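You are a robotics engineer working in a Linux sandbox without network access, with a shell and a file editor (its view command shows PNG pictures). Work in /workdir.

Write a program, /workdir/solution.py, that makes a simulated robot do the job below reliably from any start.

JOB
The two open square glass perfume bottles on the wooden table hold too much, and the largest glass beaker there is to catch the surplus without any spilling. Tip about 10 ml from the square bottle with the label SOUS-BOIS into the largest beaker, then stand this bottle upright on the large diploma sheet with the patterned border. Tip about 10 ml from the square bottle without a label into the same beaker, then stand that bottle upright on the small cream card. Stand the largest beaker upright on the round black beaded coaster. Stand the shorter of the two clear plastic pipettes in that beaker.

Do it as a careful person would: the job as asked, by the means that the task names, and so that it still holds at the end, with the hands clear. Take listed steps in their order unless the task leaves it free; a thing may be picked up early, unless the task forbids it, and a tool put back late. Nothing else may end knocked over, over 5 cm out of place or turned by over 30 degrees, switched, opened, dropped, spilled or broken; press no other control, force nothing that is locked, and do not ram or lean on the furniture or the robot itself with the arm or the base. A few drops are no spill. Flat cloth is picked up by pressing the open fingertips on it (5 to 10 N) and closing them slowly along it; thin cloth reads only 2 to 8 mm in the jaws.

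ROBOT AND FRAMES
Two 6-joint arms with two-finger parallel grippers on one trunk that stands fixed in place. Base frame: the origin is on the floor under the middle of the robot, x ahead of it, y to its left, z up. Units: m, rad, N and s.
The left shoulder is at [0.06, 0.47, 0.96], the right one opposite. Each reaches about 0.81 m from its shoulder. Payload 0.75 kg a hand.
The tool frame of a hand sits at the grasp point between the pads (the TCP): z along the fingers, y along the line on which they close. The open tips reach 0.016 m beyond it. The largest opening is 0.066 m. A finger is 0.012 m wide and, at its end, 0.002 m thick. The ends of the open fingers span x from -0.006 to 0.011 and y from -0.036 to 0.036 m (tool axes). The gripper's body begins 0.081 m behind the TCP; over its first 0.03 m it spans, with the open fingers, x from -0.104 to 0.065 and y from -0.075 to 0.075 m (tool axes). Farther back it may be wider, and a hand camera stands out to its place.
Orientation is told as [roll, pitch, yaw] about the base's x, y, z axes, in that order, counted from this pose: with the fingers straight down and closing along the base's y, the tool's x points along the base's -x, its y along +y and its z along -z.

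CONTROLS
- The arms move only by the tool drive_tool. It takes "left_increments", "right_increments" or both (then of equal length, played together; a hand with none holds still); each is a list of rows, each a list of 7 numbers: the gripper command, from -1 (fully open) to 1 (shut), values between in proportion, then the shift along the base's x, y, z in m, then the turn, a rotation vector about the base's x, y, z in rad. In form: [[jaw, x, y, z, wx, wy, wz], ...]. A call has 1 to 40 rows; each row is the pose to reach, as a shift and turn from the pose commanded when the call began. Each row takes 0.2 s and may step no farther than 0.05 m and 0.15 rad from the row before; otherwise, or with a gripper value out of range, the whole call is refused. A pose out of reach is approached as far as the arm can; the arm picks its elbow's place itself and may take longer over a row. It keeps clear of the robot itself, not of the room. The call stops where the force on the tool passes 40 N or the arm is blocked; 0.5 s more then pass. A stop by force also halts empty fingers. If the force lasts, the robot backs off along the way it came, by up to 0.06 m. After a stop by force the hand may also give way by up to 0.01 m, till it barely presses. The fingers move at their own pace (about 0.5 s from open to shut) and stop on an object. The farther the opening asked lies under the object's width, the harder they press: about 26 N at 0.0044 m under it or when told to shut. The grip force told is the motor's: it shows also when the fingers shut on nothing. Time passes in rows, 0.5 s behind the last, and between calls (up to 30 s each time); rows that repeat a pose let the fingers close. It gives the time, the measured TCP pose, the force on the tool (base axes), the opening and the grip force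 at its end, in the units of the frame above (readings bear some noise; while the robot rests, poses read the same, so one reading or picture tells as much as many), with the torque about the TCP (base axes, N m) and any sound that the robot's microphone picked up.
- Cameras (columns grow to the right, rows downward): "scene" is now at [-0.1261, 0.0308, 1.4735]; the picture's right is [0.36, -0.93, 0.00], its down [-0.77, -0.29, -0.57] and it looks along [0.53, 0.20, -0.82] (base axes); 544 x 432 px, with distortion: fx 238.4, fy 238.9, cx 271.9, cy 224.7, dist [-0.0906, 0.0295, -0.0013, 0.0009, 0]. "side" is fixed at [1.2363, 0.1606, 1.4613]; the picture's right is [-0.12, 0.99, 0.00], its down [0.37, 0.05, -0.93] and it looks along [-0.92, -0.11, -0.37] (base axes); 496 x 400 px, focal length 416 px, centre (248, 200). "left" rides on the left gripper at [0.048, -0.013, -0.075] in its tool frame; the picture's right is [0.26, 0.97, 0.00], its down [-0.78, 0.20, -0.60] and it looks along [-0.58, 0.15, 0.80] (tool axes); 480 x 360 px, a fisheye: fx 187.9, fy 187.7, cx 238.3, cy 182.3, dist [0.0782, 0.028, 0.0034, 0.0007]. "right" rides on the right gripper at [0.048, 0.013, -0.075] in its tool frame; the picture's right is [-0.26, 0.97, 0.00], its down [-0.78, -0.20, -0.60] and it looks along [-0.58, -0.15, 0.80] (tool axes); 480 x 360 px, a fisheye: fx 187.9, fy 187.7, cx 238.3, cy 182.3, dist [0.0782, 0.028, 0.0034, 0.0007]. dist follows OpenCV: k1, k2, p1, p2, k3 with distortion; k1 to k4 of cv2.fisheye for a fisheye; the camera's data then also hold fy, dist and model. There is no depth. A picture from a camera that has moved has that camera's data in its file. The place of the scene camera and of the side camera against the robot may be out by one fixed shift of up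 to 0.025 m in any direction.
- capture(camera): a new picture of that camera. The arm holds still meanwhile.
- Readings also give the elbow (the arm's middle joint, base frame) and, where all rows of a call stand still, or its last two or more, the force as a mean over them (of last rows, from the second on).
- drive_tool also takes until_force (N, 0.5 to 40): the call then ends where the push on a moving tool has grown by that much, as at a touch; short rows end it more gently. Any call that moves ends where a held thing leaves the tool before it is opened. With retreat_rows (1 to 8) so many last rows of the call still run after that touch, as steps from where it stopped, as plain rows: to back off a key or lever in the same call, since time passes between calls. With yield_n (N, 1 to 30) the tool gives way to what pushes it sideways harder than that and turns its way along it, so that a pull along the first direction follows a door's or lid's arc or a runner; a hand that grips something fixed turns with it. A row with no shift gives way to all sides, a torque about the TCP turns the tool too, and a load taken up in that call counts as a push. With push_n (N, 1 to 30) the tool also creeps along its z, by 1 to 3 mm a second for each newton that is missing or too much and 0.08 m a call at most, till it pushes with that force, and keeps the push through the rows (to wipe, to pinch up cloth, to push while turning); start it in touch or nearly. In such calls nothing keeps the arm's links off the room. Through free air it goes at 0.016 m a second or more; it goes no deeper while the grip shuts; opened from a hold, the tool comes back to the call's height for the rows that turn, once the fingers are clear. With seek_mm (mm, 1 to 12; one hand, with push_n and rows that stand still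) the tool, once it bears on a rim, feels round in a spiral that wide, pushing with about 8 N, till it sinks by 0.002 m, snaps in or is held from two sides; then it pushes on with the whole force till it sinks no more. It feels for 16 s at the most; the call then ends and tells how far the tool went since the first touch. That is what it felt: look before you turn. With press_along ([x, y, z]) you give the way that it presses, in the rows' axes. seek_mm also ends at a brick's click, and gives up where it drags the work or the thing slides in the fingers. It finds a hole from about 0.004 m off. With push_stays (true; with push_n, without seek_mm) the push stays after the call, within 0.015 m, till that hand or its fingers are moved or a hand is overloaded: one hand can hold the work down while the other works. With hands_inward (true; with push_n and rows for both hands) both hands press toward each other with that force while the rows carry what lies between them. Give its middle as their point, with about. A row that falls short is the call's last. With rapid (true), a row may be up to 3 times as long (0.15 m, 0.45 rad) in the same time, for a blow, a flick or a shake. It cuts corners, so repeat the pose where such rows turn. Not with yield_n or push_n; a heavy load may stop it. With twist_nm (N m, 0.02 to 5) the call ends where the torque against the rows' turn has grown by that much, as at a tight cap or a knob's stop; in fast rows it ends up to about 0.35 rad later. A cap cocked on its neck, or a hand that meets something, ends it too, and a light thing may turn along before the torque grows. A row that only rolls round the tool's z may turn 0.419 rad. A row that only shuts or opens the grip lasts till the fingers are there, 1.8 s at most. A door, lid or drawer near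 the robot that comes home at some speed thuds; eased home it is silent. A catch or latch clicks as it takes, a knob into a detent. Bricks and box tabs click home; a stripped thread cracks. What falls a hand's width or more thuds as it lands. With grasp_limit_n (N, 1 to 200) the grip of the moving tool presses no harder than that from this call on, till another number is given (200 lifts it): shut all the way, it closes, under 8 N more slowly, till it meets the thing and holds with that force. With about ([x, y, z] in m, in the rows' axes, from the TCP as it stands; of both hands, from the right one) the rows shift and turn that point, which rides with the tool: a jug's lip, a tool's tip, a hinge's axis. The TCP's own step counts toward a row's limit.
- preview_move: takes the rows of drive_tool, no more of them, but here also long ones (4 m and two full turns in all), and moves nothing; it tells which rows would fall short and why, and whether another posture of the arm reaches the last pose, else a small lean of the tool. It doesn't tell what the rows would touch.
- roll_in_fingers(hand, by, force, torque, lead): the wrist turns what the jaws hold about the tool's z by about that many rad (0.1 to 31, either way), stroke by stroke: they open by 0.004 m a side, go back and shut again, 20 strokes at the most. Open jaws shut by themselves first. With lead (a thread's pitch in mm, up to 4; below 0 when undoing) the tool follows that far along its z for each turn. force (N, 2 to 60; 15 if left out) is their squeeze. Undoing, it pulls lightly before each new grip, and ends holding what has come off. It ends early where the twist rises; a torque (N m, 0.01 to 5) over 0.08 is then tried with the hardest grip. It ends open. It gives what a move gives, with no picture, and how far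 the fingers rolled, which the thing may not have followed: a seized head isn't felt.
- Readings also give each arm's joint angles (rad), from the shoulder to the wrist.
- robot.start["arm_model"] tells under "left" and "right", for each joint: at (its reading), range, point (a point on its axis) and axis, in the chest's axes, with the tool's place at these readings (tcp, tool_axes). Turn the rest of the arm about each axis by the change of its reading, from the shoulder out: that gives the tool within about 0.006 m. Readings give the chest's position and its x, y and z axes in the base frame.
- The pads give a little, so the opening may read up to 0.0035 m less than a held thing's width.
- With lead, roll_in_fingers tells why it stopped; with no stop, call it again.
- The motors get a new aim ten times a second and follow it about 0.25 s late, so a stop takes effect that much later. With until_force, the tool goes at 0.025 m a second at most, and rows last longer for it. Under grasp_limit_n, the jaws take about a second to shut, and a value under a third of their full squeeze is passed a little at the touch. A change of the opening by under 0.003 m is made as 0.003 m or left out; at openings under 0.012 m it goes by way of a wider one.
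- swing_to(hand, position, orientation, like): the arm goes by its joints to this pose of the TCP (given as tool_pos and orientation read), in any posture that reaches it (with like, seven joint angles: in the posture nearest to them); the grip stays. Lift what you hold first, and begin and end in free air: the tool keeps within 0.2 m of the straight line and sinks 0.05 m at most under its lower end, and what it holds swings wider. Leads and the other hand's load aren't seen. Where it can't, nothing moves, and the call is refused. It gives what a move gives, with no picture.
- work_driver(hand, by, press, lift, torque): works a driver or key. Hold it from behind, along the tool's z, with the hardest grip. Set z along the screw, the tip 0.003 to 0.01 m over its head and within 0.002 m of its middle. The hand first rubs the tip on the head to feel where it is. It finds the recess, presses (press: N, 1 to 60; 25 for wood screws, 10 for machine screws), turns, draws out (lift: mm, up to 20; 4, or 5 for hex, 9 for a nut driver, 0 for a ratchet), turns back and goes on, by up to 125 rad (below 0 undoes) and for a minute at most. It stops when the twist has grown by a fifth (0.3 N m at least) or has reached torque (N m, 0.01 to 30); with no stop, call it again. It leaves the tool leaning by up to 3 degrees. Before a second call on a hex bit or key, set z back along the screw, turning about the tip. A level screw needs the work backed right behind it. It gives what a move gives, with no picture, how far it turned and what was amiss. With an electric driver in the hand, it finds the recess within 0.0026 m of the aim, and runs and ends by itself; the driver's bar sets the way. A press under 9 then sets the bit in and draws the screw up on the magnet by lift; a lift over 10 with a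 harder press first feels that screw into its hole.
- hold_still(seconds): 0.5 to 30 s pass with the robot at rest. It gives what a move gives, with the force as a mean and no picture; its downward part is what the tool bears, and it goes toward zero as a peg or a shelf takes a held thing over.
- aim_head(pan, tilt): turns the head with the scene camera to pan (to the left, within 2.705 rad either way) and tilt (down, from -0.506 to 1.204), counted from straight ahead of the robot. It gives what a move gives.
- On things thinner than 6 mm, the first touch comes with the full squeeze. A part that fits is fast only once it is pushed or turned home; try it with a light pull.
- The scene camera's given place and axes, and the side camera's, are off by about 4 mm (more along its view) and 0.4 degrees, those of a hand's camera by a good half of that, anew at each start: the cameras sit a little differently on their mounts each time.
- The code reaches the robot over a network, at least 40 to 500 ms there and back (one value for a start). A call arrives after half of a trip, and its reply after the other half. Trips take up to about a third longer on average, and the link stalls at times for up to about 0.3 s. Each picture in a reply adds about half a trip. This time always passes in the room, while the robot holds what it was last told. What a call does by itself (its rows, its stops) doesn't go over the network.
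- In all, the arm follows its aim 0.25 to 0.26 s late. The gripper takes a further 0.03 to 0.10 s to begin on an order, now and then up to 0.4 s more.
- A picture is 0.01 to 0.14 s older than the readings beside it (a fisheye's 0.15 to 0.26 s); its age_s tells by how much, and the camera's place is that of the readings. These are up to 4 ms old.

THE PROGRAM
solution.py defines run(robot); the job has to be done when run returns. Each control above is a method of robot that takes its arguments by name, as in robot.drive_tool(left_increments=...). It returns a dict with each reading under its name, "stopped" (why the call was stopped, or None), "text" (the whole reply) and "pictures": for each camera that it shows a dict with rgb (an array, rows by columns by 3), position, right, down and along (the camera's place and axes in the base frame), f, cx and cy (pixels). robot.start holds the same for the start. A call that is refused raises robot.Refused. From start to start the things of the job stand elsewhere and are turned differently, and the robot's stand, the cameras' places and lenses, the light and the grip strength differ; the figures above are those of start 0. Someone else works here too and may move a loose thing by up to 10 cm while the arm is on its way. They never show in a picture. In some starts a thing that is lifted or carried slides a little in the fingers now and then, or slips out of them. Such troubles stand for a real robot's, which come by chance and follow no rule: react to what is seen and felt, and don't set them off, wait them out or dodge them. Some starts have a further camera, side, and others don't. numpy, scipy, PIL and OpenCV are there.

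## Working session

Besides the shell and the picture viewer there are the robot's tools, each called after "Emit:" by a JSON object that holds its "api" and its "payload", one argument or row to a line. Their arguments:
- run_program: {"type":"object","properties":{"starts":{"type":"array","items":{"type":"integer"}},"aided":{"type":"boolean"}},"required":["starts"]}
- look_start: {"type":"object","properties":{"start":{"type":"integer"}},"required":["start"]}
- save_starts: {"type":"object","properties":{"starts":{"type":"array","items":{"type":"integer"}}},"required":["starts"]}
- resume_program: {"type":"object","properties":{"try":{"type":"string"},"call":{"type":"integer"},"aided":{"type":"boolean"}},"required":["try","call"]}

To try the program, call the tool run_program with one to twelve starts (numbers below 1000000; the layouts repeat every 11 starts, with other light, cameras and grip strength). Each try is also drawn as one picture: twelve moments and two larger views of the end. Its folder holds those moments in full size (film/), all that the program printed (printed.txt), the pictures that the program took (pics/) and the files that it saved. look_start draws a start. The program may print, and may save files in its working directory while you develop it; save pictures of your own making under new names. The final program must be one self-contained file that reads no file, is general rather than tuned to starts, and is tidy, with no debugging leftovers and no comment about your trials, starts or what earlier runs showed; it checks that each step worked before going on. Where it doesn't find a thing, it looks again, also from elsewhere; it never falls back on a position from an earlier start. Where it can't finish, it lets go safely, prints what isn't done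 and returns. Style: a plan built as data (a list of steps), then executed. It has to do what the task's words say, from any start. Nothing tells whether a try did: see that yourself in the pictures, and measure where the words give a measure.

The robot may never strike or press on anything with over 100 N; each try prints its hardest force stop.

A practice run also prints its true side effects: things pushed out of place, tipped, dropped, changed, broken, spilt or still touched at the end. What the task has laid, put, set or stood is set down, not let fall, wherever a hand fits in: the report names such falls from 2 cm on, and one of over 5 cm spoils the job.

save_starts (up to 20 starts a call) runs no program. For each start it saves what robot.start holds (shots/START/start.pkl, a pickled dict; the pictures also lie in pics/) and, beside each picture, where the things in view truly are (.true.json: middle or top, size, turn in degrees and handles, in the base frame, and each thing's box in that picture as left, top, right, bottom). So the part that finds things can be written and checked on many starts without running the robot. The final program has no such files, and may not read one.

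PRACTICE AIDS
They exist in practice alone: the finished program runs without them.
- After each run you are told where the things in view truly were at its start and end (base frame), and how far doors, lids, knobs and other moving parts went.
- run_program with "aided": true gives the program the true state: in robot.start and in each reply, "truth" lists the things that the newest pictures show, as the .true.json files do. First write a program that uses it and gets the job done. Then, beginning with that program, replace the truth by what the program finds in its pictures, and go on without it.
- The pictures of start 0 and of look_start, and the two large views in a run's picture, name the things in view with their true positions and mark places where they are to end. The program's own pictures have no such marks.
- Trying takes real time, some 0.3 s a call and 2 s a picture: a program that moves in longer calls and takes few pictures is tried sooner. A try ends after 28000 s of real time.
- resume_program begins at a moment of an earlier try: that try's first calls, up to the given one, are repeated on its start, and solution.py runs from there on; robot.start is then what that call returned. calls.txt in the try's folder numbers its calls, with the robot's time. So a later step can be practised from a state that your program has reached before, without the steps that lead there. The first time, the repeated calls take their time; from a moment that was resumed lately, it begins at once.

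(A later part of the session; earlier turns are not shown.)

```bash
cd /workdir; cat src/p35_calib.py src/p40_things.py
```

```text
# ---------------------------------------------------------------- locating cameras by the table's grain

class GrainMap:
    """The pattern of the table's top as seen from above, against which cameras are located."""
    STEP, HALF = 0.002, 12

    def __init__(self, low, high, z, views):
        self.low, self.high, self.z, self.grid = low, high, z, level_grid(low, high, z, self.STEP / 2)
        total = squares = weights = np.zeros(self.grid.shape[:2], np.float32)
        for view in views:
            grain, seen, footprint = self.grain(view, 0.8)
            weight = seen / np.maximum(footprint * 500, 0.5) ** 2
            total, squares, weights = total + weight * grain, squares + (weight * grain) ** 2, weights + weight
        self.pattern = blur(total / (weights + 1e-6), 0.9)[::2, ::2]
        self.known = weights[::2, ::2] > 0
        self.agreement = (blur(total ** 2, 8) / (blur(squares, 8) + 1e-6))[::2, ::2]

    def grain(self, view, fine):
        red, blue = np.float32(view.rgb[..., 0]), view.rgb[..., 2]
        usable = np.uint8((red > 70) & (red > 0.9 * blue) & (blue < 245))
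        usable = cv2.morphologyEx(usable, cv2.MORPH_CLOSE, np.ones((3, 3), np.uint8))
        usable = cv2.erode(usable, np.ones((5, 5), np.uint8)) & view.free
        pixels, footprint = view.project(self.grid), view.footprint(self.grid, self.z)
        seen = np.float32(sample(usable, pixels, cv2.INTER_NEAREST) * (footprint < 0.008))
        light, cover = sample(view.light, pixels, cv2.INTER_CUBIC), blur(seen, 5) + 1e-4
        detail = blur((light - blur(light * seen, 5) / cover) * seen, fine)
        contrast = np.sqrt(blur(detail ** 2, 5) / cover + 0.008 ** 2)
        return np.tanh(0.7 * detail / contrast) * seen, seen, footprint

    def correlate(self, view, reach, stride):
        """For patches of the view: their places, and how well the map matches them at each shift."""
        grain, seen, _ = self.grain(view, 1.2)
        half, size = self.HALF, 2 * self.HALF + 1
        cover = cv2.blur(seen[::2, ::2] * self.known, (size, size))
        i, j = stride * np.array(np.nonzero(cover[half:-half:stride, half:-half:stride] > 0.7))
        places = self.grid[2 * (i + half), 2 * (j + half)].astype(float)
        if not len(places):
            return places, []

        def windows(image, width):
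            return np.lib.stride_tricks.sliding_window_view(image, (width, width))[i, j]

        pattern, patches = np.pad(self.pattern, reach), windows(grain[::2, ::2], size)
        energy = cv2.boxFilter(pattern ** 2, -1, (size, size), normalize=False)[half:, half:] + 10
        match = fftconvolve(windows(pattern, size + 2 * reach), patches[:, ::-1, ::-1], "valid", axes=(1, 2))
        norm = windows(energy, 2 * reach + 1) * (np.sum(patches ** 2, (1, 2), keepdims=True) + 1)
        return places, match / np.sqrt(norm)

    def search_turn(self, view, reach=40):
        """Turn the view's camera, by up to 10 degrees about each axis, to where most patches agree."""
        steps = np.radians(np.arange(-10, 10.1, 2 / 3))
        turns = Rotation.from_rotvec(list(itertools.product(steps, steps, steps[::2]))).as_matrix()
        rows, votes, eye = np.float32(turns.transpose(1, 2, 0)), np.zeros(len(turns)), np.float32(view.pose.p)
        for place, score in zip(*self.correlate(view, reach, 18)):
            score = cv2.dilate(np.maximum(score, 0) ** 2, np.ones((3, 3), np.uint8))
            ray = np.float32(place) - eye
            turned = ray @ rows
            shift = (turned[:2] * (ray[2] / np.minimum(turned[2], -1e-3)) - ray[:2, None]) / self.STEP
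            i, j = np.clip(shift + (reach + 1.5), 0, 2 * reach + 2).astype(int)
            votes += np.pad(score - score.mean(), 1)[i, j]
        if votes.any():
            view.pose = Pose(view.pose.p, turns[votes.argmax()] @ view.pose.R)

    def matches(self, view, reach):
        """Places on the map, the view's rays that show them, and a weight matrix for each."""
        found = []
        for place, score in zip(*self.correlate(view, reach, 10)):
            i, j = divmod(int(score.argmax()), len(score))
            if score[i, j] < 0.35 or min(i, j) < 1 or max(i, j) >= 2 * reach:
                continue
            n = score[i - 1:i + 2, j - 1:j + 2].astype(float)
            mixed = (n[0, 2] + n[2, 0] - n[0, 0] - n[2, 2]) / 4
            bend = np.array([[2 * n[1, 1] - n[0, 1] - n[2, 1], mixed], [mixed, 2 * n[1, 1] - n[1, 0] - n[1, 2]]])
            if bend[0, 0] > 0 and np.linalg.det(bend) > 0.005 * np.trace(bend):
                peak = np.clip(np.linalg.solve(bend, [n[2, 1] - n[0, 1], n[1, 2] - n[1, 0]]) / 2, -1, 1)
                weight = np.linalg.cholesky(bend * n[1, 1] / (1.1 - n[1, 1])).T / 0.0005
                found.append((place[:2], place - np.r_[peak + [i - reach, j - reach], 0] * self.STEP, weight))
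        if len(found) < 15:
            return None
        places, seen, weights = (np.array(column) for column in zip(*found))
        return places, view.local(seen), weights

    def locate(self, view, reach, shift, turn):
        """Refine the view's pose, believed good to shift and turn; gives the matches that agree."""
        matched = self.matches(view, reach)
        if matched is None:
            return None
        places, rays, weights = matched

        def misfit(step):
            return np.einsum("nij,nj->ni", weights, hit_level(view.pose.nudged(step), rays, self.z) - places)

        step = robust_fit(misfit, np.repeat([shift, turn], 3), (2 * reach, reach, 3, 2, 1, 1))
        agree = np.linalg.norm(misfit(step), axis=1) < 1.5
        if agree.sum() < max(15, 0.3 * len(rays)):
            return None
        view.pose = view.pose.nudged(step)
        return places[agree], rays[agree], weights[agree]


def robust_fit(misfit, spread, scales, x=None):
    """Gauss-Newton with a prior of this spread about zero; rows beyond each round's scale fade out."""
    x = np.zeros(len(spread)) if x is None else x
    for scale in scales:
        rows = misfit(x)
        slope = np.stack([misfit(x + step) - rows for step in np.diag(spread * 1e-3)], -1) * 1e3
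        weight = 1 / (1 + np.sum(rows ** 2, 1) / scale ** 2)
        slope, rows = (slope * weight[:, None, None]).reshape(-1, len(x)), (rows * weight[:, None]).ravel()
        x = x - spread * np.linalg.solve(slope.T @ slope + np.eye(len(x)), slope.T @ rows + x / spread)
    return x


def calibrate(arms, head, views, low, high, z):
    """Fit the table's height, the head camera's pose and the arms' errors so that all views agree.

    Gives the map of the table, and the least share of an arm's views that then match it.
    """
    spread = np.r_[0.03, [0.015] * 3, [0.007] * 3,
                   np.tile([0.025, 0.003, 0.003, 0.05, 0.05, 0.05] + [0.0023] * 3 + [0.004] * 3, len(arms))]

    def errors(x, arm):
        return x[7:].reshape(-1, 12)[arms.index(arm)]

    def camera(x, view):
        return view.arm.camera(view.readings, errors(x, view.arm)) if view.arm else view.told.nudged(x[1:7])

    grain, x = GrainMap(low, high, z, [head]), np.zeros(len(spread))
    for view in [head, *views]:
        view.pose = view.told
    for view in views:
        grain.search_turn(view)
        grain.locate(view, 6, 0.015, 0.03)
    for scales in (100, 30, 10, 3, 1, 0.7), (2, 1, 0.7):
        matched = {view: grain.locate(view, 4, 0.004, 0.008) for view in [head, *views]}
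        matched = {view: matches for view, matches in matched.items() if matches}
        if any(sum(view.arm is arm for view in matched) < 3 for arm in arms):
            return grain, 0
        places = np.concatenate([places for places, _, _ in matched.values()])
        weights = np.concatenate([weights * min(1, 5 / len(weights) ** 0.5) for _, _, weights in matched.values()])
        cell = np.unique(places, axis=0, return_inverse=True)[1].ravel()
        trust = np.sum(weights ** 2, (1, 2))

        def misfit(x):
            hits = np.concatenate([hit_level(camera(x, view), matches[1], z + x[0])
                                   for view, matches in matched.items()])
            middle = np.transpose([np.bincount(cell, trust * axis) / np.bincount(cell, trust) for axis in hits.T])
            return np.einsum("nij,nj->ni", weights, hits - middle[cell])

        x = robust_fit(misfit, spread, scales, x)
        for view in [head, *views]:
            view.pose = camera(x, view)
        grain = GrainMap(low, high, z + x[0], matched)
    for arm in arms:
        arm.offsets, arm.mount_error = np.split(errors(x, arm), 2)
    located = [view for view in views if grain.locate(view, 3, 0.001, 0.002)]
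    share = min(np.mean([view in located for view in views if view.arm is arm]) for arm in arms)
    return GrainMap(low, high, grain.z, [head, *located]), share


# ---------------------------------------------------------------- finding things

def rounded_box(length, width, radius):
    turn = np.linspace(0, 2 * np.pi, 72, endpoint=False) + np.pi / 72
    return (np.sign(np.cos(turn)) * (length / 2 - radius) + 1j * np.sign(np.sin(turn)) * (width / 2 - radius)
            + radius * np.exp(1j * turn))


def spouted_rim(radius, spout):
    turn = np.linspace(-np.pi, np.pi, 72, endpoint=False)
    return (radius + spout * np.exp(-(turn / 0.3) ** 2)) * np.exp(1j * turn)


def dropper(length, bulb_length, bulb, stem):
    """The outline of a pipette whose tip points along x."""
    along = np.array([0, 0.005, bulb_length - 0.006, bulb_length + 0.004, 0.72 * length, length]) - length / 2
    side = along - 0.5j * np.array([0.4 * bulb, bulb, bulb, stem, stem, 0.003])
    return np.r_[side, side[::-1].conj()]


@dataclass(frozen=True, eq=False)
class Shape:
    """A kind of thing: its outline from above, the height at which that shows, and its looks.

    Outlines are polygons of complex numbers. A dark or pale thing stands out from the wood,
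    glass only shows lines. The outline repeats itself after a turn by period. A fit under least
    isn't believed. What is stood on or in the thing rests at the height floor.
    """
    outline: np.ndarray
    level: float
    height: float
    looks: str
    period: float
    least: float
    floor: float = 0.001

    def edge(self, count=72):
        """Evenly spaced points of the outline and their outward normals."""
        closed = np.r_[self.outline, self.outline[:1]]
        length = np.r_[0, np.cumsum(np.abs(np.diff(closed)))]
        points = np.interp(np.linspace(0, length[-1], 2 * count + 1), length, closed)
        tangent = np.diff(points[::2])
        return points[1::2], -1j * tangent / np.abs(tangent)

    def block(self):
        """Half the length, half the width and the corners' radius of a prism that holds the thing."""
        half = np.abs(self.outline.real).max() + 0.001, np.abs(self.outline.imag).max() + 0.001
        reach = np.abs(self.outline).max() + 0.001
        return *half, min(min(half), (np.hypot(*half) - reach) / (np.sqrt(2) - 1))

    def body(self):
        """Points on the thing's surface, in its own frame."""
        ring = self.edge(16)[0] * 1.03
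        return np.array([[p.real, p.imag, z] for z in np.linspace(0, self.level + 0.003, 4) for p in ring]
                        + [[0, 0, self.height]])


BOTTLE = Shape(rounded_box(0.056, 0.033, 0.005), 0.054, 0.071, "glass", np.pi, 0.24)
BEAKER = Shape(spouted_rim(0.0357, 0.004), 0.095, 0.095, "glass", 2 * np.pi, 0.22, 0.003)
COASTER = Shape(rounded_box(0.125, 0.125, 0.0625), 0.011, 0.021, "dark", 0.01, 0.45, 0.004)
DIPLOMA = Shape(rounded_box(0.205, 0.147, 0.001), 0.001, 0.001, "pale", np.pi, 0.5)
CARD = Shape(rounded_box(0.09, 0.055, 0.001), 0.001, 0.001, "pale", np.pi, 0.5)
SHORT_PIPETTE = Shape(dropper(0.156, 0.043, 0.014, 0.009), 0.005, 0.013, "pale", 2 * np.pi, 0.42)
LONG_PIPETTE = Shape(dropper(0.299, 0.055, 0.02, 0.011), 0.007, 0.02, "pale", 2 * np.pi, 0.42)


def edge_field(views, grid, step, looks):
    """The mean edge direction, as a complex number, that the views show on a level grid."""
    total, weights = 0, 0
    for view in views:
        pixels, footprint = view.project(grid), view.footprint(grid, float(grid[0, 0, 2]))
        image = blur(view.pale if looks == "pale" else view.light, max(0.6, 0.4 * step / footprint.min()))
        slope = np.gradient(sample(image, pixels, cv2.INTER_CUBIC))
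        grain = np.maximum(footprint, step)
        edge = (slope[0] + 1j * slope[1]) * grain / step
        edge = edge / np.hypot(np.abs(edge), 0.035)
        weight = sample(view.free, pixels, cv2.INTER_NEAREST) / np.maximum(grain * 1000, 1) ** 2
        total = total + weight * {"dark": edge, "pale": -edge, "glass": edge ** 2}[looks]
        weights = weights + weight
    mean = np.complex64(total / (weights + 0.01))
    return blur(np.dstack([mean.real, mean.imag]), max(0.7, 0.0008 / step))


def match_outline(shape, views, low, high, z, step, turns, strict=0.4):
    """Over a grid of places from low to high: how well the shape fits at best, and at which turn.

    The weakest sixth of the outline gets the weight strict, so that a stray line or corner fits badly.
    """
    points, normals = shape.edge()
    margin = int(np.abs(points).max() / step) + 2
    grid = level_grid(low - margin * step, high + margin * step, z + shape.level, step)
    real, imaginary = cv2.split(edge_field(views, grid, step, shape.looks))
    places = grid[margin:-margin, margin:-margin]
    rows, columns = places.shape[:2]
    best, best_turn = np.full((rows, columns), -1.0), np.zeros((rows, columns))
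    for turn in turns:
        spin, parts = np.exp(1j * turn), np.zeros((6, rows, columns), np.float32)
        wanted = (normals * spin) ** (2 if shape.looks == "glass" else 1) * 6 / len(points)
        for n, (point, normal) in enumerate(zip(points * spin / step + margin * (1 + 1j), wanted.tolist())):
            i, j = round(point.real), round(point.imag)
            parts[6 * n // len(points)] += (normal.real * real[i:i + rows, j:j + columns]
                                            + normal.imag * imaginary[i:i + rows, j:j + columns])
        fit = (1 - strict) * parts.mean(0) + strict * parts.min(0)
        best_turn[fit > best] = turn
        best = np.maximum(best, fit)
    return places[..., :2].astype(float), best, best_turn


def detect(shape, views, low, high, z, count=1):
    """The places of the shape between low and high, best first, as pairs of fit and pose."""
    size = np.abs(shape.outline).max()
    places, fits, turns = match_outline(shape, views, low, high, z, 0.002, np.arange(0, shape.period, 0.004 / size))
    found = []
    for _ in range(count):
        at = np.unravel_index(fits.argmax(), fits.shape)
        fits[np.linalg.norm(places - places[at], axis=-1) < size] = -1
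        found.append(refine(shape, views, standing(places[at], z, turns[at])))
    return sorted(found, key=lambda entry: -entry[0])


def refine(shape, views, pose, reach=0.003, strict=0.4):
    spread = np.linspace(-1, 1, 11) * 1.5 * reach / np.abs(shape.outline).max()
    places, fits, turns = match_outline(shape, views, pose.p[:2] - reach, pose.p[:2] + reach, pose.p[2], 0.0005,
                                        bearing(pose.R[:, 0]) + spread, strict)
    at = np.unravel_index(fits.argmax(), fits.shape)
    return fits[at], standing(places[at], pose.p[2], turns[at])


def presence(shape, views, pose):
    """The fit at this pose of as much of the outline as the views show, and that share of it."""
    edge = shape.edge()[0]
    points = pose.apply(np.c_[edge.real, edge.imag, np.full(len(edge), shape.level)])
    share = np.max([sample(view.free, view.project(points), cv2.INTER_NEAREST) for view in views], 0).mean()
    return refine(shape, views, pose, strict=0)[0] / max(share, 0.1), share


def standing(place, z, turn):
    return Pose(np.array([place[0], place[1], z]), about_z(turn))


def guess_coaster(head):
    """The coaster's pose, at the height that suits its size in the head's picture, or None."""
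    low, high, guesses = np.array([0.1, -0.9]), np.array([0.9, 0.9]), []
    for z in np.arange(0.5, head.pose.p[2] - 0.3, 0.0125):
        places, fits, _ = match_outline(COASTER, [head], low, high, z, 0.005, [0])
        guesses.append(refine(COASTER, [head], standing(places.reshape(-1, 2)[fits.argmax()], z, 0)))
    fit, pose = max(guesses, key=lambda guess: guess[0])
    return pose if fit > COASTER.least else None


@dataclass(frozen=True, eq=False)
class Grip:
    """How a kind of thing is taken.

    holds pairs each tool pose in the thing's frame with how well it is liked. The fingers come in
    from back with this opening, press with this force and must then read a gap within width. The
    thing is carried at most at this tilt.
    """
    holds: list
    back: float
    opening: float
    force: float
    width: tuple
    tilt: float


def body_holds():
    """Grips on a bottle's broad faces, with the fingers pointing along its x."""
    return [(Pose(0.038 * UP, hand_axes(0, pitch)), -0.6 * abs(pitch - 0.85))
            for pitch in np.radians(np.arange(35, 71, 5))]


def wall_holds():
    """Pinches on the beaker's wall, away from the spout."""
    return [(Pose(0.0345 * heading(side) + 0.081 * UP, hand_axes(side + way, pitch)), 0.6 * (pitch - np.pi / 2))
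            for side in np.radians(np.arange(60, 301, 20)) for way in (-np.pi / 2, np.pi / 2)
            for pitch in np.radians((90, 80, 70, 60))]


def bulb_holds():
    return [(Pose(np.array([-0.057, 0, 0.001 + 0.016 * np.sin(pitch) + 0.006 * abs(np.cos(pitch))]),
                  hand_axes(end, pitch)), -0.3 * abs(pitch - 1.2))
            for end in (0, np.pi) for pitch in np.radians(np.arange(45, 136, 10))]


GRIPS = {BOTTLE: Grip(body_holds(), 0.065, 0.052, 200, (0.029, 0.038), 0.85),
         BEAKER: Grip(wall_holds(), 0.055, 0.036, 200, (0.0008, 0.012), 0.45),
         SHORT_PIPETTE: Grip(bulb_holds(), 0.055, 0.04, 12, (0.003, 0.016), np.pi)}


@dataclass(eq=False)
class Thing:
    """A thing of the job. Its pose lies in the middle of its foot, where it stands or last stood."""
    name: str
    shape: Shape
    pose: Pose = None

    @property
    def grip(self):
        return GRIPS[self.shape]

    def block(self):
        """The place, turn, half sizes, corner radius and top of an upright prism that holds the thing."""
        points = self.pose.apply(self.shape.body())
        if self.pose.R[2, 2] > 0.95:
            return *self.pose.p[:2], bearing(self.pose.R[:, 0]), *self.shape.block(), points[:, 2].max()
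        radius = np.linalg.norm((points - self.pose.p)[:, :2], axis=1).max()
        return *self.pose.p[:2], 0, radius, radius, radius, points[:, 2].max()

    def inset(self, points):
        """How far these points lie inside the thing's footprint."""
        local = np.abs(self.pose.inverse().apply(points))
        length, width, corner = self.shape.block()
        x, y = local[..., 0] - length + corner, local[..., 1] - width + corner
        return corner - np.where((x > 0) & (y > 0), np.hypot(x, y), np.maximum(x, y))


def label_likeness(view, bottle, side):
    """How like three lines of print on a label the view shows this broad face of a bottle."""
    step = 0.0005
    up, along = np.mgrid[-0.0135:0.0136:step, -0.021:0.0211:step]
    face = bottle.apply(np.stack([along, np.full_like(up, side * 0.0172), 0.029 + up], -1))
    ink = sum(shade * (np.abs(up - middle) < height / 2) * (np.abs(along) < length / 2) for middle, height, length, shade
              in ((0.0078, 0.002, 0.019, 0.5), (0.0006, 0.0035, 0.027, 1), (-0.0066, 0.002, 0.022, 1)))
    shown = blur(sample(view.light, view.project(face), cv2.INTER_CUBIC), 1.2)
    return cv2.matchTemplate(shown, -blur(np.float32(ink), 1.7)[7:-7, 10:-10], cv2.TM_CCOEFF_NORMED).max()
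```

```bash
cd /workdir; cat src/p45_hull.py src/p50_hand.py src/p60_bench.py
```

```text
# ---------------------------------------------------------------- room to move

def finger_corners(opening, side):
    """The corners of one finger in the tool frame."""
    return np.array([[x, side * (opening / 2 + out), z]
                     for z, half, thick in ((0.018, 0.008, 0.003), (-0.048, 0.034, 0.031), (-0.1, 0.034, 0.031))
                     for x in (-half, half) for out in (-0.002, thick)])


FINGER_BALLS = np.array([[0, 0.001, 0.01, 0.007], [0, 0.005, -0.008, 0.012], [-0.011, 0.01, -0.03, 0.012],
                         [0.011, 0.01, -0.03, 0.012], [-0.018, 0.014, -0.055, 0.016], [0.018, 0.014, -0.055, 0.016]])
PALM_BALLS = np.array([[0, y, -0.09, 0.028] for y in np.linspace(-0.055, 0.055, 5)]
                      + [[0.05, y, -0.083, 0.018] for y in (-0.013, 0.013)]
                      + [[-0.09, 0, -0.12, 0.04], [0, 0, -0.13, 0.045], [0, 0, -0.19, 0.05]])
CRUISE = 0.115


class Space:
    """The room that a hand has with this opening and load, and the postures and paths within it.

    Where it is touching things, those don't count, and fingers and load may reach the table.
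    """

    def __init__(self, table, hand, opening, load=None, hold=None, touching=()):
        self.arm, self.table, self.hold = hand.arm, table, hold
        self.tilt = load.grip.tilt if load else None
        finger = FINGER_BALLS + [0, opening / 2, 0, 0]
        carried = hold.inverse().apply(load.shape.body()) if load else np.zeros((0, 3))
        balls = np.r_[PALM_BALLS, finger, finger * [1, -1, 1, 1], np.pad(carried, ((0, 0), (0, 1)))]
        self.centres, self.radii = balls[:, :3], np.r_[[0.04] * 4, balls[:, 3]]
        self.floor = np.full(len(self.radii), table.z + 0.01)
        self.floor[4 + len(PALM_BALLS):] = table.z - 0.025 * bool(touching)
        blocks = [thing.block() for thing in table.things.values()
                  if thing.pose and thing is not load and thing not in touching]
        blocks += [(*other.arm.forward(other.home).p[:2], 0, 0.12, 0.12, 0.12, 2.0)
                   for other in table.hands if other is not hand]
        x, y, turn, self.length, self.width, self.corner, self.top = np.transpose(blocks)[..., None]
        self.place, self.spin = x + 1j * y, np.exp(-1j * turn)

    def balls(self, q):
        """The centres of the balls that make up forearm, hand and load."""
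        elbow, tool = self.arm.chain(q)
        forearm = np.linspace(elbow, tool.backed(self.arm.tool).p, 4, endpoint=False)
        return np.r_[forearm, tool.apply(self.centres)]

    def margin(self, q):
        """The least distance from forearm, hand and load to anything."""
        x, y, z = self.balls(q).T
        local = (x + 1j * y - self.place) * self.spin
        aside = np.hypot(np.maximum(np.abs(local.real) - self.length + self.corner, 0),
                         np.maximum(np.abs(local.imag) - self.width + self.corner, 0)) - self.corner
        above = z - self.top
        gaps = np.where((aside > 0) & (above > 0), np.hypot(aside, above), np.maximum(aside, above)).min(0)
        own_base = np.hypot(x - self.arm.shoulder[0], y - self.arm.shoulder[1]) - 0.07
        gaps[4:] = np.minimum(gaps, np.minimum(own_base, x - self.arm.shoulder[0]))[4:]
        return (np.minimum(np.minimum(gaps, z - self.floor), self.table.fence - x) - self.radii).min()

    def height(self, pose):
        """How high above the table the lowest part of hand and load is."""
        return (pose.apply(self.centres)[:, 2] - self.radii[4:]).min() - self.table.z

    def level(self, pose):
        """Whether the load is upright enough to be carried."""
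        return not self.tilt or (pose.R @ self.hold.R.T)[2, 2] >= np.cos(self.tilt)

    def ease(self, poses):
        """From 0 to 1, how roomy the tightest of these tool poses is; below 0 if one is impossible."""
        postures = []
        for pose in poses:
            postures.append(self.arm.inverse(pose))
            if postures[-1] is None or self.arm.comfort(postures[-1]) < 0.04:
                return -1
        if len(postures) > 1 and np.abs(np.diff(postures, axis=0)).max() > 1.2:
            return -1
        return min(1, *(min((self.arm.comfort(q) - 0.04) / 0.2, (self.margin(q) - 0.003) / 0.015) for q in postures))

    def stopovers(self, q, other):
        """Postures above this one and nearer to the shoulder, also turned toward the other."""
        pose = self.arm.forward(q)
        out = heading(bearing(pose.p - self.arm.shoulder))
        poses = [pose.shifted(lift * UP - back * out) for lift in (0.04, 0.08, 0.13) for back in (0, 0.07)]
        pitch = np.arctan2(-pose.R[2, 2], -pose.R[2, 0])
        for reach, share in itertools.product((0.25, 0.36), (0, 0.33, 0.66)):
            between = q + share * (other - q)
            azimuth = bearing(self.arm.forward(between).R[:, 1]) - np.pi / 2
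            for slope in pitch, np.clip(pitch, 1.0, 1.5):
                place = self.arm.shoulder + reach * heading(between[0])
                pose = Pose(place, hand_axes(azimuth, slope)).backed(-self.arm.tool)
                poses.append(pose.shifted((CRUISE + 0.025 - self.height(pose)) * UP))
        return [q for q in map(self.arm.inverse, poses) if q is not None and self.arm.comfort(q) > 0.04]

    def route(self, start, goal, cruise):
        """A short chain of postures to the goal that, away from its ends, keeps at the height cruise."""
        nodes = [start, goal] + self.stopovers(start, goal) + self.stopovers(goal, start)
        ends = np.array([self.arm.forward(q).p for q in (start, goal)])
        near = np.minimum(0.03, [self.margin(start) - 0.003, self.margin(goal) - 0.003])

        def free(q):
            pose = self.arm.forward(q)
            away = np.linalg.norm((ends - pose.p)[:, :2], axis=1)
            return (self.margin(q) >= min(0.03, *(near + 0.15 * away)) and self.level(pose)
                    and (away.min() < 0.08 or self.height(pose) >= cruise))

        def passable(a, b):
            return all(map(free, np.linspace(a, b, int(np.abs(b - a).max() / 0.05) + 2)[1:]))

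        def cost(a, b):
            return np.linalg.norm((nodes[a] - nodes[b]) * [1, 1, 1, 0.4, 0.4, 0.3]) + 0.1

        queue, reached = [(0, 0, [0])], set()
        while queue:
            _, spent, chain = heapq.heappop(queue)
            last = chain[-1]
            if last in reached or last and not passable(nodes[chain[-2]], nodes[last]):
                continue
            if last == 1:
                return [nodes[n] for n in chain[1:]]
            reached.add(last)
            for n in set(range(len(nodes))) - reached:
                heapq.heappush(queue, (spent + cost(last, n) + cost(n, 1), spent + cost(last, n), chain + [n]))
        return None


# ---------------------------------------------------------------- moving a hand

class Trouble(Exception):
    """A step didn't work out."""


class Hand:
    """One arm and its gripper. Commands lead the soft joints by their sag and their friction."""
    FRICTION = np.array([0.0015, 0.012, 0.006, 0.001, 0.002, 0.001])
    WIDEST = 0.066

    def __init__(self, robot, side):
        self.robot, self.side, self.arm = robot, side, Kinematics(robot.start, side)
        self.read(robot.start)
        self.aim = self.home = self.readings
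        self.sag, self.way = np.zeros(6), np.zeros(6)
        self.opening, self.load, self.hold = self.WIDEST, None, None

    def read(self, reply):
        self.readings = self.arm.inverse(told_pose(reply, self.side))
        self.gap = reply[self.side + "_finger_gap"]

    @property
    def joints(self):
        return self.readings + self.arm.offsets

    @property
    def pose(self):
        return self.arm.forward(self.joints)

    def posture(self, pose):
        posture = self.arm.inverse(pose)
        if posture is None:
            raise Trouble(f"a pose is beyond the {self.side} arm's reach")
        return posture

    def rows_between(self, a, b):
        """The number of the longest rows allowed that lead from one posture to another."""
        step = self.arm.forward(b).offset_from(self.arm.forward(a))
        return max(np.linalg.norm(step[:3]) / 0.047, np.linalg.norm(step[3:]) / 0.14)

    def send(self, aims, **options):
        rows = [self.aim]
        for aim in aims:
            rows += list(np.linspace(rows[-1], aim, int(self.rows_between(rows[-1], aim)) + 2)[1:])
        jaw = 1 - 2 * self.opening / self.WIDEST
        for first in range(1, len(rows), 40):
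            origin, part = self.arm.forward(self.aim), rows[first:first + 40]
            increments = [[jaw, *map(float, self.arm.forward(q).offset_from(origin))] for q in part]
            reply = self.robot.drive_tool(**{self.side + "_increments": increments}, **options)
            self.read(reply)
            self.aim = part[-1]
            if reply["stopped"]:
                self.aim, self.sag, self.way = self.readings, np.zeros(6), np.zeros(6)
                raise Trouble(f"the {self.side} arm stopped: {reply['stopped']}")
            if self.load and not self.feels(self.load):
                raise Trouble(f"the {self.load.name} has left the fingers")

    def follow(self, postures, pace=0.6, touching=False):
        """Glide through these postures, at most at this share of the full speed."""
        postures = np.array([self.joints, *postures])
        length = np.cumsum([0] + [self.rows_between(a, b) + 1e-6 for a, b in zip(postures, postures[1:])])
        share = np.linspace(0, 1, int(1.5 * length[-1] / pace) + 3)[1:]
        way_points = np.transpose([np.interp(share ** 2 * (3 - 2 * share) * length[-1], length, joint)
                                   for joint in postures.T])
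        aims = []
        for before, q in zip([postures[0], *way_points], way_points):
            self.way = np.clip(self.way + (q - before) / 0.0015, -1, 1)
            aims.append(q - self.arm.offsets - self.sag + self.FRICTION * self.way)
        self.send(aims + aims[-1:])
        if not touching:
            self.sag = self.readings - self.aim + self.FRICTION * self.way

    def slide(self, pose, pace=0.25, touching=False):
        """Move the tool to a pose in a straight line."""
        start = self.pose
        step = pose.offset_from(start)
        self.follow([self.posture(start.nudged(step * share)) for share in np.linspace(0, 1, 9)[1:]], pace, touching)

    def settle(self, pose, tolerance=0.002):
        """Correct what is left of the tool's error at a pose."""
        for _ in range(4):
            if np.linalg.norm(self.pose.offset_from(pose) * [1, 1, 1, 0.1, 0.1, 0.1]) > tolerance:
                self.slide(pose)

    def grip(self, opening, force=200):
        self.opening = opening
        self.send([self.aim] * 6, grasp_limit_n=force)

    def wait(self, seconds):
        self.read(self.robot.hold_still(seconds=seconds))

    def feels(self, thing):
        return thing.grip.width[0] < self.gap < thing.grip.width[1]


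# ---------------------------------------------------------------- knowing the table

class Table:
    """The table and its things, with the moving and looking that keeps this knowledge fresh.

    Things are sought within the window, and the hands stay short of the clutter behind the fence.
    top maps how far each place is from the table's edge and from things that aren't the job's.
    """

    def __init__(self, robot, things):
        self.robot, self.things = robot, {thing.name: thing for thing in things}
        self.hands = [Hand(robot, side) for side in SIDES]
        self.z = self.fence = self.window = self.top = self.grain = self.head_pose = None

    def holder(self, thing):
        return next((hand for hand in self.hands if hand.load is thing), None)

    def space(self, hand):
        return Space(self, hand, hand.gap, hand.load, hand.hold)

    def travel(self, hand, posture):
        space = self.space(hand)
        route = space.route(hand.joints, posture, CRUISE) or space.route(hand.joints, posture, 0)
        if route is None:
            raise Trouble(f"there is no way for the {hand.side} arm")
        corners = [hand.joints, *route]
        hand.follow([q for a, b in zip(corners, corners[1:]) for q in np.linspace(a, b, 12)[1:]],
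                    0.5 if hand.load else 0.85)

    def park(self, hand):
        if np.abs(hand.readings - hand.home).max() > 0.1:
            self.travel(hand, hand.home + hand.arm.offsets)

    def go(self, hand, pose):
        """Bring the tool to a pose through free air, with the other arm out of the way."""
        for other in self.hands:
            if other is not hand:
                self.park(other)
        self.travel(hand, hand.posture(pose))

    def look(self, hand):
        view = View(self.robot.capture(camera=hand.side)["pictures"][hand.side], hand.arm)
        tool = view.pose @ hand.arm.lens().inverse()
        for side in -1, 1:
            view.hide(tool.apply(finger_corners(hand.gap, side)))
        if hand.load:
            view.hide((tool @ hand.hold.inverse()).apply(hand.load.shape.body()[::2] * [1.1, 1.1, 1]))
        if self.grain:
            self.grain.locate(view, 3, 0.0015, 0.004)
        return view

    def look_down(self):
        """The head's picture, with what the arms cover marked as unseen."""
        view = View(self.robot.capture(camera="scene")["pictures"]["scene"])
        view.pose = self.head_pose
        for hand in self.hands:
            space = self.space(hand)
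            balls = space.balls(hand.joints)
            centres = np.r_[np.linspace(hand.arm.shoulder, balls[0], 6), balls]
            for centre, radius in zip(centres, np.r_[[0.04] * 6, space.radii]):
                size = view.focal[0] * (1.2 * radius + 0.012) / np.linalg.norm(centre - view.pose.p)
                cv2.circle(view.free, view.project(centre).astype(int).tolist(), int(size), 0, -1)
        return view

    def viewpoints(self, hand, target, distances, slopes):
        """Tool poses, high over all things, from which the camera sees the target past fingers and load."""
        space, eye, poses = self.space(hand), hand.arm.mount.p, []
        sight = unit(np.array([-0.15, 0, 1]))
        if hand.load:
            sight = unit(np.array([-0.05, 0.5 * np.sign(eye[1] - hand.hold.inverse().p[1]), 1]))
        for azimuth, slope, distance in itertools.product(AZIMUTHS, slopes, distances):
            axes = hand_axes(azimuth, slope)
            pose = Pose(target - axes @ (distance * sight + eye), axes)
            q = hand.arm.inverse(pose)
            if (q is not None and hand.arm.comfort(q) > 0.12 and space.level(pose)
                    and space.height(pose) > CRUISE and space.margin(q) > 0.03):
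                poses.append(pose)
        return poses

    def tour(self, hand, targets, distances, count):
        """Pictures of the targets from postures that are as unlike each other as can be."""
        poses = [pose for target in targets
                 for pose in self.viewpoints(hand, target, distances, (1.0, 1.25, 1.5, 2.0, 2.25))]
        if not poses:
            return []
        traits = np.array([np.r_[hand.posture(pose) * [1.5, 1, 1, 0.7, 0.7, 0.5], 3 * pose.p] for pose in poses])
        chosen = [np.linalg.norm(traits - traits.mean(0), axis=1).argmin()]
        while len(chosen) < min(count, len(poses)):
            chosen.append(np.linalg.norm(traits[:, None] - traits[chosen], axis=-1).min(1).argmax())
        views = []
        for n in sorted(chosen, key=lambda n: traits[n, 5]):
            self.go(hand, poses[n])
            views.append(self.look(hand))
        return views

    def overview(self):
        """The head's picture of the job, and the rough poses of coaster, diploma and card in it."""
        picture = self.robot.start["pictures"]["scene"]
        for pan in 0, 0.5, -0.5, None:
            head = View(picture)
            coaster = guess_coaster(head)
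            if coaster:
                low, high = coaster.p[:2] - [0.25, 0.55], coaster.p[:2] + [0.3, 0.55]
                sheets = {shape: detect(shape, [head], low, high, coaster.p[2])[0] for shape in (DIPLOMA, CARD)}
                if all(fit > shape.least for shape, (fit, _) in sheets.items()):
                    return head, [coaster] + [pose for _, pose in sheets.values()]
            if pan is not None:
                self.robot.aim_head(pan=pan, tilt=0.9)
                picture = self.robot.capture(camera="scene")["pictures"]["scene"]
        raise Trouble("the job's table isn't in sight")

    def survey(self):
        """Calibrate the arms on the table and find all things; gives the pictures taken."""
        head, marks = self.overview()
        places = np.array([pose.p for pose in marks])
        low, high, z = places.min(0)[:2], places.max(0)[:2], places[0, 2]
        self.z, self.fence = z + 0.015, high[0] + 0.1
        self.window = low - [0.14, 0.28], high + [0.08, 0.2]
        targets = [np.array([0.7 * low[0] + 0.3 * high[0], y, z]) for y in np.linspace(low[1] - 0.15, high[1], 5)]
        views = [view for hand in self.hands for view in self.tour(hand, targets, [0.27], 9)]
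        for shift in -0.01, 0.015, -0.04:
            grain, share = calibrate([hand.arm for hand in self.hands], head, views,
                                     self.window[0], self.window[1] + [0.12, 0], z + shift)
            if share > 0.7:
                break
        else:
            raise Trouble("the hands' pictures don't match the head's")
        self.grain, self.z, self.head_pose, self.fence = grain, grain.z, head.pose, high[0] + 0.09
        views.append(head)
        for thing in self.things.values():
            if not self.spot(thing, views, *self.window):
                self.find(thing)
        covered = np.any([thing.inset(grain.grid[::2, ::2]) > -0.01 for thing in self.things.values()], 0)
        top = cv2.medianBlur(np.uint8(covered | (grain.agreement > 2)), 15)
        self.top = grain.STEP * cv2.distanceTransform(np.pad(top, 1), cv2.DIST_L2, 5)[1:-1, 1:-1]
        return views

    def spot(self, thing, views, low, high):
        """Seek the thing in the views, at a place that no other thing of its looks has taken."""
        rivals = [other for other in self.things.values()
                  if other is not thing and other.pose and other.shape.looks == thing.shape.looks
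                  and other.shape.height > 0.005 and not self.holder(other)]
        for fit, pose in detect(thing.shape, views, low, high, self.z, 4):
            if fit > thing.shape.least and all(other.inset(pose.p) < -0.006 for other in rivals):
                thing.pose = pose
                self.fence = max(self.fence, pose.apply(thing.shape.body())[:, 0].max() + 0.04)
                return True
        return False

    def find(self, thing):
        """Look for a thing from several sides: where it last was, then all over the table."""
        low, high = self.window
        hands = [hand for hand in self.hands if hand.load] or self.hands
        if thing.pose:
            last = thing.pose.p
            hand = min(hands, key=lambda hand: np.linalg.norm(hand.arm.shoulder - last))
            views = self.tour(hand, [last], [0.28, 0.34], 4) + [self.look_down()]
            if self.spot(thing, views, last[:2] - 0.12, last[:2] + 0.12):
                return
        targets = [np.array([(low[0] + high[0]) / 2, y, self.z]) for y in np.linspace(low[1], high[1], 7)]
        views = [view for hand in hands for view in self.tour(hand, targets, [0.3], 7)] + [self.look_down()]
        if not self.spot(thing, views, low, high):
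            raise Trouble(f"the {thing.name} can't be found")

    def verify(self, things, views):
        """Find those of the things anew that the views don't show in place; trouble if one has moved."""
        missed = []
        for thing in things:
            fit, share = presence(thing.shape, views, thing.pose)
            if share > 0.35 and fit < thing.shape.least:
                missed.append((thing, thing.pose))
        for thing, _ in missed:
            self.find(thing)
        for thing, before in missed:
            if np.linalg.norm((thing.pose.p - before.p)[:2]) > 0.005:
                raise Trouble(f"the {thing.name} isn't where it was")
        return not missed

    def inspect(self, hand, target, toward):
        """On the way toward a tool pose, look at the target point and make sure of the things round it."""
        goal = hand.posture(toward)
        poses = (self.viewpoints(hand, target, (0.19, 0.22, 0.25), (1.1, 1.3, 1.5, 1.8, 2.0))
                 or self.viewpoints(hand, target, (0.25, 0.3, 0.35), (0.8, 0.95, 1.1, 1.3)))
        if poses:
            self.go(hand, min(poses, key=lambda pose: np.linalg.norm(hand.posture(pose) - goal)
                              + 10 * np.linalg.norm(pose.p - target)))
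        near = [thing for thing in self.things.values() if not self.holder(thing) and thing.inset(target) > -0.2]
        self.verify(near, [self.look(hand), self.look_down()])
```

```bash
cd /workdir; cat src/p70_ways.py src/p80_skills.py src/p90_run.py
```

```text
# ---------------------------------------------------------------- ways to use a held thing

LIFT = 0.045
ARRIVAL, STEEPEST = 1.05, 1.85
LIP = np.array([0.006, 0, BOTTLE.height])
TIP = np.array([0.078, 0, 0.003])


@dataclass(frozen=True)
class Use:
    """What is to be done with a held thing: paths of its poses to choose from, each with a liking."""
    paths: list
    lets_go: bool = True


def descent(pose):
    return [pose.shifted(LIFT * UP), pose]


def standing_on(thing, support):
    """Upright on the support, best in its middle and with no overhang."""
    room = np.maximum(np.array(support.shape.block()[:2]) - np.abs(thing.shape.outline).max() - 0.025, 0)
    paths = []
    for offset, turn in itertools.product({(x * room[0], y * room[1]) for x in (-1, 0, 1) for y in (-1, 0, 1)},
                                          AZIMUTHS):
        pose = support.pose @ standing(offset, support.shape.floor, turn)
        overhang = max(0.005 - support.inset(pose.apply(thing.shape.body())).min(), 0)
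        paths.append((descent(pose), -8 * np.hypot(*offset) - 50 * overhang))
    return Use(paths)


def leaning_in(beaker):
    """The pipette, tip first through the middle of the beaker's mouth, to lean toward the rim."""
    paths = []
    for azimuth, lean in itertools.product(AZIMUTHS, (-0.4, 0.4)):
        axes = about_z(azimuth) @ about_y(np.pi / 2 - lean)
        tips = (BEAKER.height + 0.02) * UP, 0.019 * np.sign(lean) * heading(azimuth) + BEAKER.floor * UP
        paths.append(([Pose(beaker.pose.p + tip - axes @ TIP, axes) for tip in tips], 0))
    return Use(paths)


def tipped(beaker, azimuth, tilt):
    """A bottle tilted over its narrow face, its lip over the beaker's middle and its body just clear."""
    axes = about_z(azimuth) @ about_y(tilt)
    below = LIP[2] * max(np.cos(tilt), 0) + (BOTTLE.block()[0] - LIP[0]) * np.sin(tilt)
    return Pose(beaker.pose.p + (BEAKER.height + 0.015 + below) * UP - axes @ LIP, axes)


def tipping_into(beaker, steepest):
    """From a safe tilt, over the beaker or beside it on the robot's side, up to the steepest."""
    paths = []
    for azimuth in AZIMUTHS:
        ready, *rest = (tipped(beaker, azimuth, tilt) for tilt in (0.75, *np.linspace(ARRIVAL, steepest, 4)))
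        paths += [([ready.shifted(aside), *rest], -np.linalg.norm(aside))
                  for aside in ([0, 0, 0], [-0.05, 0.05, 0], [-0.05, -0.05, 0])]
    return Use(paths, lets_go=False)


def best_path(table, hand, thing, hold, use):
    """The score of the best path for this hold and that path, or None if there is no possible one."""
    under = [other for other in table.things.values()
             if other is thing or any(other.inset(path[-1].p) > 0 for path, _ in use.paths[:1])]
    loaded = Space(table, hand, np.mean(thing.grip.width), thing, hold, under if use.lets_go else ())
    opened = Space(table, hand, thing.grip.opening, touching=[thing])
    best = None
    for path, liking in use.paths:
        if best and best[0] >= 1 + liking:
            continue
        tools = [pose @ hold for pose in path]
        ease = loaded.ease(tools)
        if ease > 0 and use.lets_go:
            ease = min(ease, opened.ease([tools[-1], tools[-1].backed(thing.grip.back)]))
        if ease > 0 and (not best or ease + liking > best[0]):
            best = ease + liking, path
    return best


def grasps(space, thing, pose, hold):
    """The ways to take the thing at this pose with this hold: their ease, and its pose turned to suit."""
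    for turn in np.arange(0, 6, thing.shape.period):
        turned = Pose(pose.p, pose.R @ about_z(turn))
        tool = turned @ hold
        ease = space.ease([tool.backed(thing.grip.back), tool, tool.shifted(LIFT * UP)])
        if ease > 0:
            yield ease, turned


def worth(table, hand, thing, hold, uses):
    """How well a hold serves these uses in their order, up to the first that it can't."""
    total = 0
    for use in uses:
        found = best_path(table, hand, thing, hold, use)
        if not found:
            break
        total += 2 + found[0]
    return total


def bare_places(table, thing):
    """Places with the table under and round the thing, and no other thing close by."""
    radius, places = np.abs(thing.shape.outline).max(), table.grain.grid[::2, ::2].astype(float)
    free = (table.top > radius + 0.018) & (places[..., 0] + radius < table.fence - 0.05)
    for other in set(table.things.values()) - {thing}:
        free &= other.inset(places) < -radius - min(other.shape.height, 0.01)
    return places[::8, ::8][free[::8, ::8]]


def relaying(table, thing, uses):
    """Down on the bare table, where a hand can take the thing anew with a hold that serves the uses."""
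    spaces = {hand: Space(table, hand, thing.grip.opening, touching=[thing]) for hand in table.hands}
    wanted = [(worth(table, hand, thing, hold, uses), liking, spaces[hand], hold)
              for hand in table.hands for hold, liking in thing.grip.holds]
    wanted = sorted((entry for entry in wanted if entry[0] > 0 or not uses), key=lambda entry: -sum(entry[:2]))[:12]
    paths = []
    for place, turn in itertools.product(bare_places(table, thing), AZIMUTHS[::2]):
        pose = standing(place, table.z, turn)
        score = next((value + liking + ease for value, liking, space, hold in wanted
                      for ease, _ in grasps(space, thing, pose, hold)), None)
        if score:
            paths.append((descent(pose), score))
    return Use(sorted(paths, key=lambda path: -path[1]))


def pouring_ease(table, bottle, beaker):
    use = tipping_into(beaker, STEEPEST)
    return max(worth(table, hand, bottle, hold, [use]) for hand in table.hands for hold, _ in bottle.grip.holds[1::2])


def within_reach(table, beaker, bottle):
    """The beaker down on the bare table, where the bottle can be tipped into it."""
    paths = []
    for place in bare_places(table, beaker):
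        ease = pouring_ease(table, bottle, replace(beaker, pose=standing(place, table.z, 0)))
        paths += [(descent(standing(place, table.z, turn)), 3 * ease) for turn in AZIMUTHS[::2] if ease > 0]
    return Use(paths)


# ---------------------------------------------------------------- skills

def read_labels(table, views, labelled, plain):
    """Give each of the two bottles the right one of their places, by the label that one of them bears."""
    faces = [(bottle, side) for bottle in (labelled, plain) for side in (1, -1)]

    def middle(bottle, side):
        return bottle.pose.apply([0, side * 0.017, 0.029])

    def clarity(eye, bottle, side):
        sight = eye - middle(bottle, side)
        return side * bottle.pose.R[:, 1] @ sight / (sight @ sight)

    def likeness(face):
        return max([label_likeness(view, face[0].pose, face[1]) for view in views
                    if clarity(view.pose.p, *face) > 1.3], default=0)

    for slopes in (0.7, 0.9, 1.1, 2.15, 2.45), (1.0, 1.2, 2.0, 2.2):
        for face in sorted(faces, key=likeness, reverse=True):
            if likeness(max(faces, key=likeness)) > 0.65:
                break
            options = [(hand, pose) for hand in table.hands
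                       for pose in table.viewpoints(hand, middle(*face), (0.18, 0.22, 0.26), slopes)]
            if options:
                hand, pose = max(options, key=lambda option: clarity((option[1] @ option[0].arm.mount).p, *face))
                table.go(hand, pose)
                views = views + [table.look(hand)]
    best = max(faces, key=likeness)
    if likeness(best) < 0.5:
        raise Trouble("neither bottle shows a label")
    if best[0] is plain:
        labelled.pose, plain.pose = plain.pose, labelled.pose


def take(table, thing, uses):
    """Pick the thing up with the hand and the hold that serve the uses best."""
    options = []
    for hand in table.hands:
        space = Space(table, hand, thing.grip.opening, touching=[thing])
        for hold, liking in thing.grip.holds:
            for ease, pose in grasps(space, thing, thing.pose, hold):
                options.append((ease + liking + worth(table, hand, thing, hold, uses), hand, hold, pose))
    if not options:
        raise Trouble(f"no hand can take the {thing.name}")
    _, hand, hold, pose = max(options, key=lambda option: option[0])
    tool = pose @ hold
    before = tool.backed(thing.grip.back)
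    table.inspect(hand, thing.pose.p + thing.shape.level * UP, before)
    hand.grip(thing.grip.opening)
    table.go(hand, before)
    hand.settle(before)
    hand.slide(tool)
    hand.settle(tool)
    error = tool.inverse() @ hand.pose
    hand.grip(0, thing.grip.force)
    if not hand.feels(thing):
        raise Trouble(f"the fingers have missed the {thing.name}")
    hand.load, hand.hold = thing, hold @ small_pose(np.r_[error.p, rotvec(error.R)] * [1, 0, 1, 0, 1, 0])
    hand.slide(tool.shifted(LIFT * UP))
    return hand


def set_down(table, hand, use):
    """Lower the held thing till it is borne, let it go and draw back."""
    thing = hand.load
    found = best_path(table, hand, thing, hand.hold, use)
    if not found:
        raise Trouble(f"there is no place for the {thing.name}")
    above, rest = found[1]
    table.inspect(hand, np.r_[rest.p[:2], table.z + 0.02], above @ hand.hold)
    table.go(hand, above @ hand.hold)
    hand.settle(above @ hand.hold)
    goal = rest @ hand.hold
    hand.slide(goal.shifted(0.014 * UP))
    hand.settle(goal.shifted(0.014 * UP))
    for depth in 0.004, 0.008, 0.013:
        hand.slide(goal.shifted(-depth * UP), pace=0.08, touching=True)
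        if hand.pose.p[2] - goal.p[2] + depth > 0.003:
            break
    thing.pose = rest.shifted((hand.pose.p - goal.p) * [1, 1, 0])
    hand.load = None
    hand.grip(thing.grip.opening)
    hand.slide(goal.backed(thing.grip.back))


def hold_for(table, thing, uses):
    """The hand that holds the thing fit for the first use, after setting it down and taking it anew if need be."""
    for _ in range(3):
        hand = table.holder(thing) or take(table, thing, uses)
        if best_path(table, hand, thing, hand.hold, uses[0]):
            return hand
        set_down(table, hand, relaying(table, thing, uses))
    raise Trouble(f"the {thing.name} can't be held as the step needs")


def tip(table, hand, beaker, tilt):
    """Tilt the held bottle over the beaker, let it run dry at that tilt and right it; gives the tilt reached."""
    found = best_path(table, hand, hand.load, hand.hold, tipping_into(beaker, tilt + 0.03))
    if not found:
        raise Trouble(f"the {hand.load.name} can't be tipped that far")
    ready = found[1][0] @ hand.hold
    azimuth = bearing(found[1][0].R[:, 1]) - np.pi / 2

    def tool(angle):
        return tipped(beaker, azimuth, angle) @ hand.hold

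    def sweep(first, last, pace):
        hand.follow([hand.posture(tool(angle)) for angle in np.linspace(first, last, 12)], pace)

    table.go(hand, ready)
    hand.slide(tool(ARRIVAL))
    hand.settle(tool(ARRIVAL))
    table.verify([beaker], [table.look(hand)])
    sweep(ARRIVAL, tilt - 0.08, 0.15)
    sweep(tilt - 0.08, tilt, 0.06)
    hand.wait(6)
    reached = np.arccos((hand.pose @ hand.hold.inverse()).R[2, 2])
    sweep(tilt, ARRIVAL, 0.4)
    hand.slide(ready)
    return reached


# ---------------------------------------------------------------- the job

@dataclass(frozen=True)
class Step:
    action: str
    thing: str
    target: str
    millilitres: float = 0


THINGS = {"diploma": DIPLOMA, "card": CARD, "coaster": COASTER, "long pipette": LONG_PIPETTE,
          "short pipette": SHORT_PIPETTE, "beaker": BEAKER, "labelled bottle": BOTTLE, "plain bottle": BOTTLE}

PLAN = [
    Step("pour", "labelled bottle", "beaker", 10),
    Step("stand", "labelled bottle", "diploma"),
    Step("pour", "plain bottle", "beaker", 10),
    Step("stand", "plain bottle", "card"),
    Step("stand", "beaker", "coaster"),
    Step("insert", "short pipette", "beaker"),
]


def use_for(table, step):
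    thing, target = table.things[step.thing], table.things[step.target]
    if step.action == "pour":
        return tipping_into(target, STEEPEST)
    return standing_on(thing, target) if step.action == "stand" else leaning_in(target)


def pour(table, bottle, beaker, uses, step):
    if not pouring_ease(table, bottle, beaker):
        if table.holder(bottle):
            set_down(table, table.holder(bottle), relaying(table, bottle, []))
        use = within_reach(table, beaker, bottle)
        set_down(table, hold_for(table, beaker, [use]), use)
        raise Trouble("the beaker had to be brought nearer")
    hand = hold_for(table, bottle, uses)
    dose(table, hand, beaker, step.millilitres)


def stand(table, thing, support, uses, step):
    hand = hold_for(table, thing, uses)
    set_down(table, hand, uses[0])
    table.inspect(hand, thing.pose.p + thing.shape.level * UP, hand.pose)


def insert(table, thing, beaker, uses, step):
    hand = hold_for(table, thing, uses)
    set_down(table, hand, uses[0])


ACTIONS = {"pour": pour, "stand": stand, "insert": insert}


def recover(table):
    """After trouble: note what has left the fingers, and lift the hands off the table."""
    for hand in table.hands:
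        hand.wait(0.5)
        if hand.load and not hand.feels(hand.load):
            hand.load.pose = standing((hand.pose @ hand.hold.inverse()).p, table.z, 0)
            hand.load = None
        if not hand.load and hand.opening == 0:
            hand.grip(0.045)
        if table.space(hand).height(hand.pose) < 0.03:
            hand.slide(hand.pose.shifted(LIFT * UP) if hand.load else hand.pose.backed(0.055))


def carry_out(table, steps):
    """Do the first of the steps, with a hold that also suits the next ones; several attempts."""
    step = steps[0]
    for attempts_left in range(5, -1, -1):
        try:
            uses = [use_for(table, later) for later in steps if later.thing == step.thing]
            return ACTIONS[step.action](table, table.things[step.thing], table.things[step.target], uses, step)
        except Trouble as trouble:
            if not attempts_left:
                raise
            print(f"Once more, as {trouble}.")
            recover(table)


def run(robot):
    table = Table(robot, [Thing(name, shape) for name, shape in THINGS.items()])
    steps = list(PLAN)
    try:
        read_labels(table, table.survey(), table.things["labelled bottle"], table.things["plain bottle"])
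        while steps:
            carry_out(table, steps)
            steps.pop(0)
    except (Trouble, robot.Refused) as trouble:
        print(f"Giving up, as {trouble}.")
    for hand in table.hands:
        table.park(hand)
    for step in steps:
        print(f"Not done: {step.action} {step.thing} / {step.target}")
```

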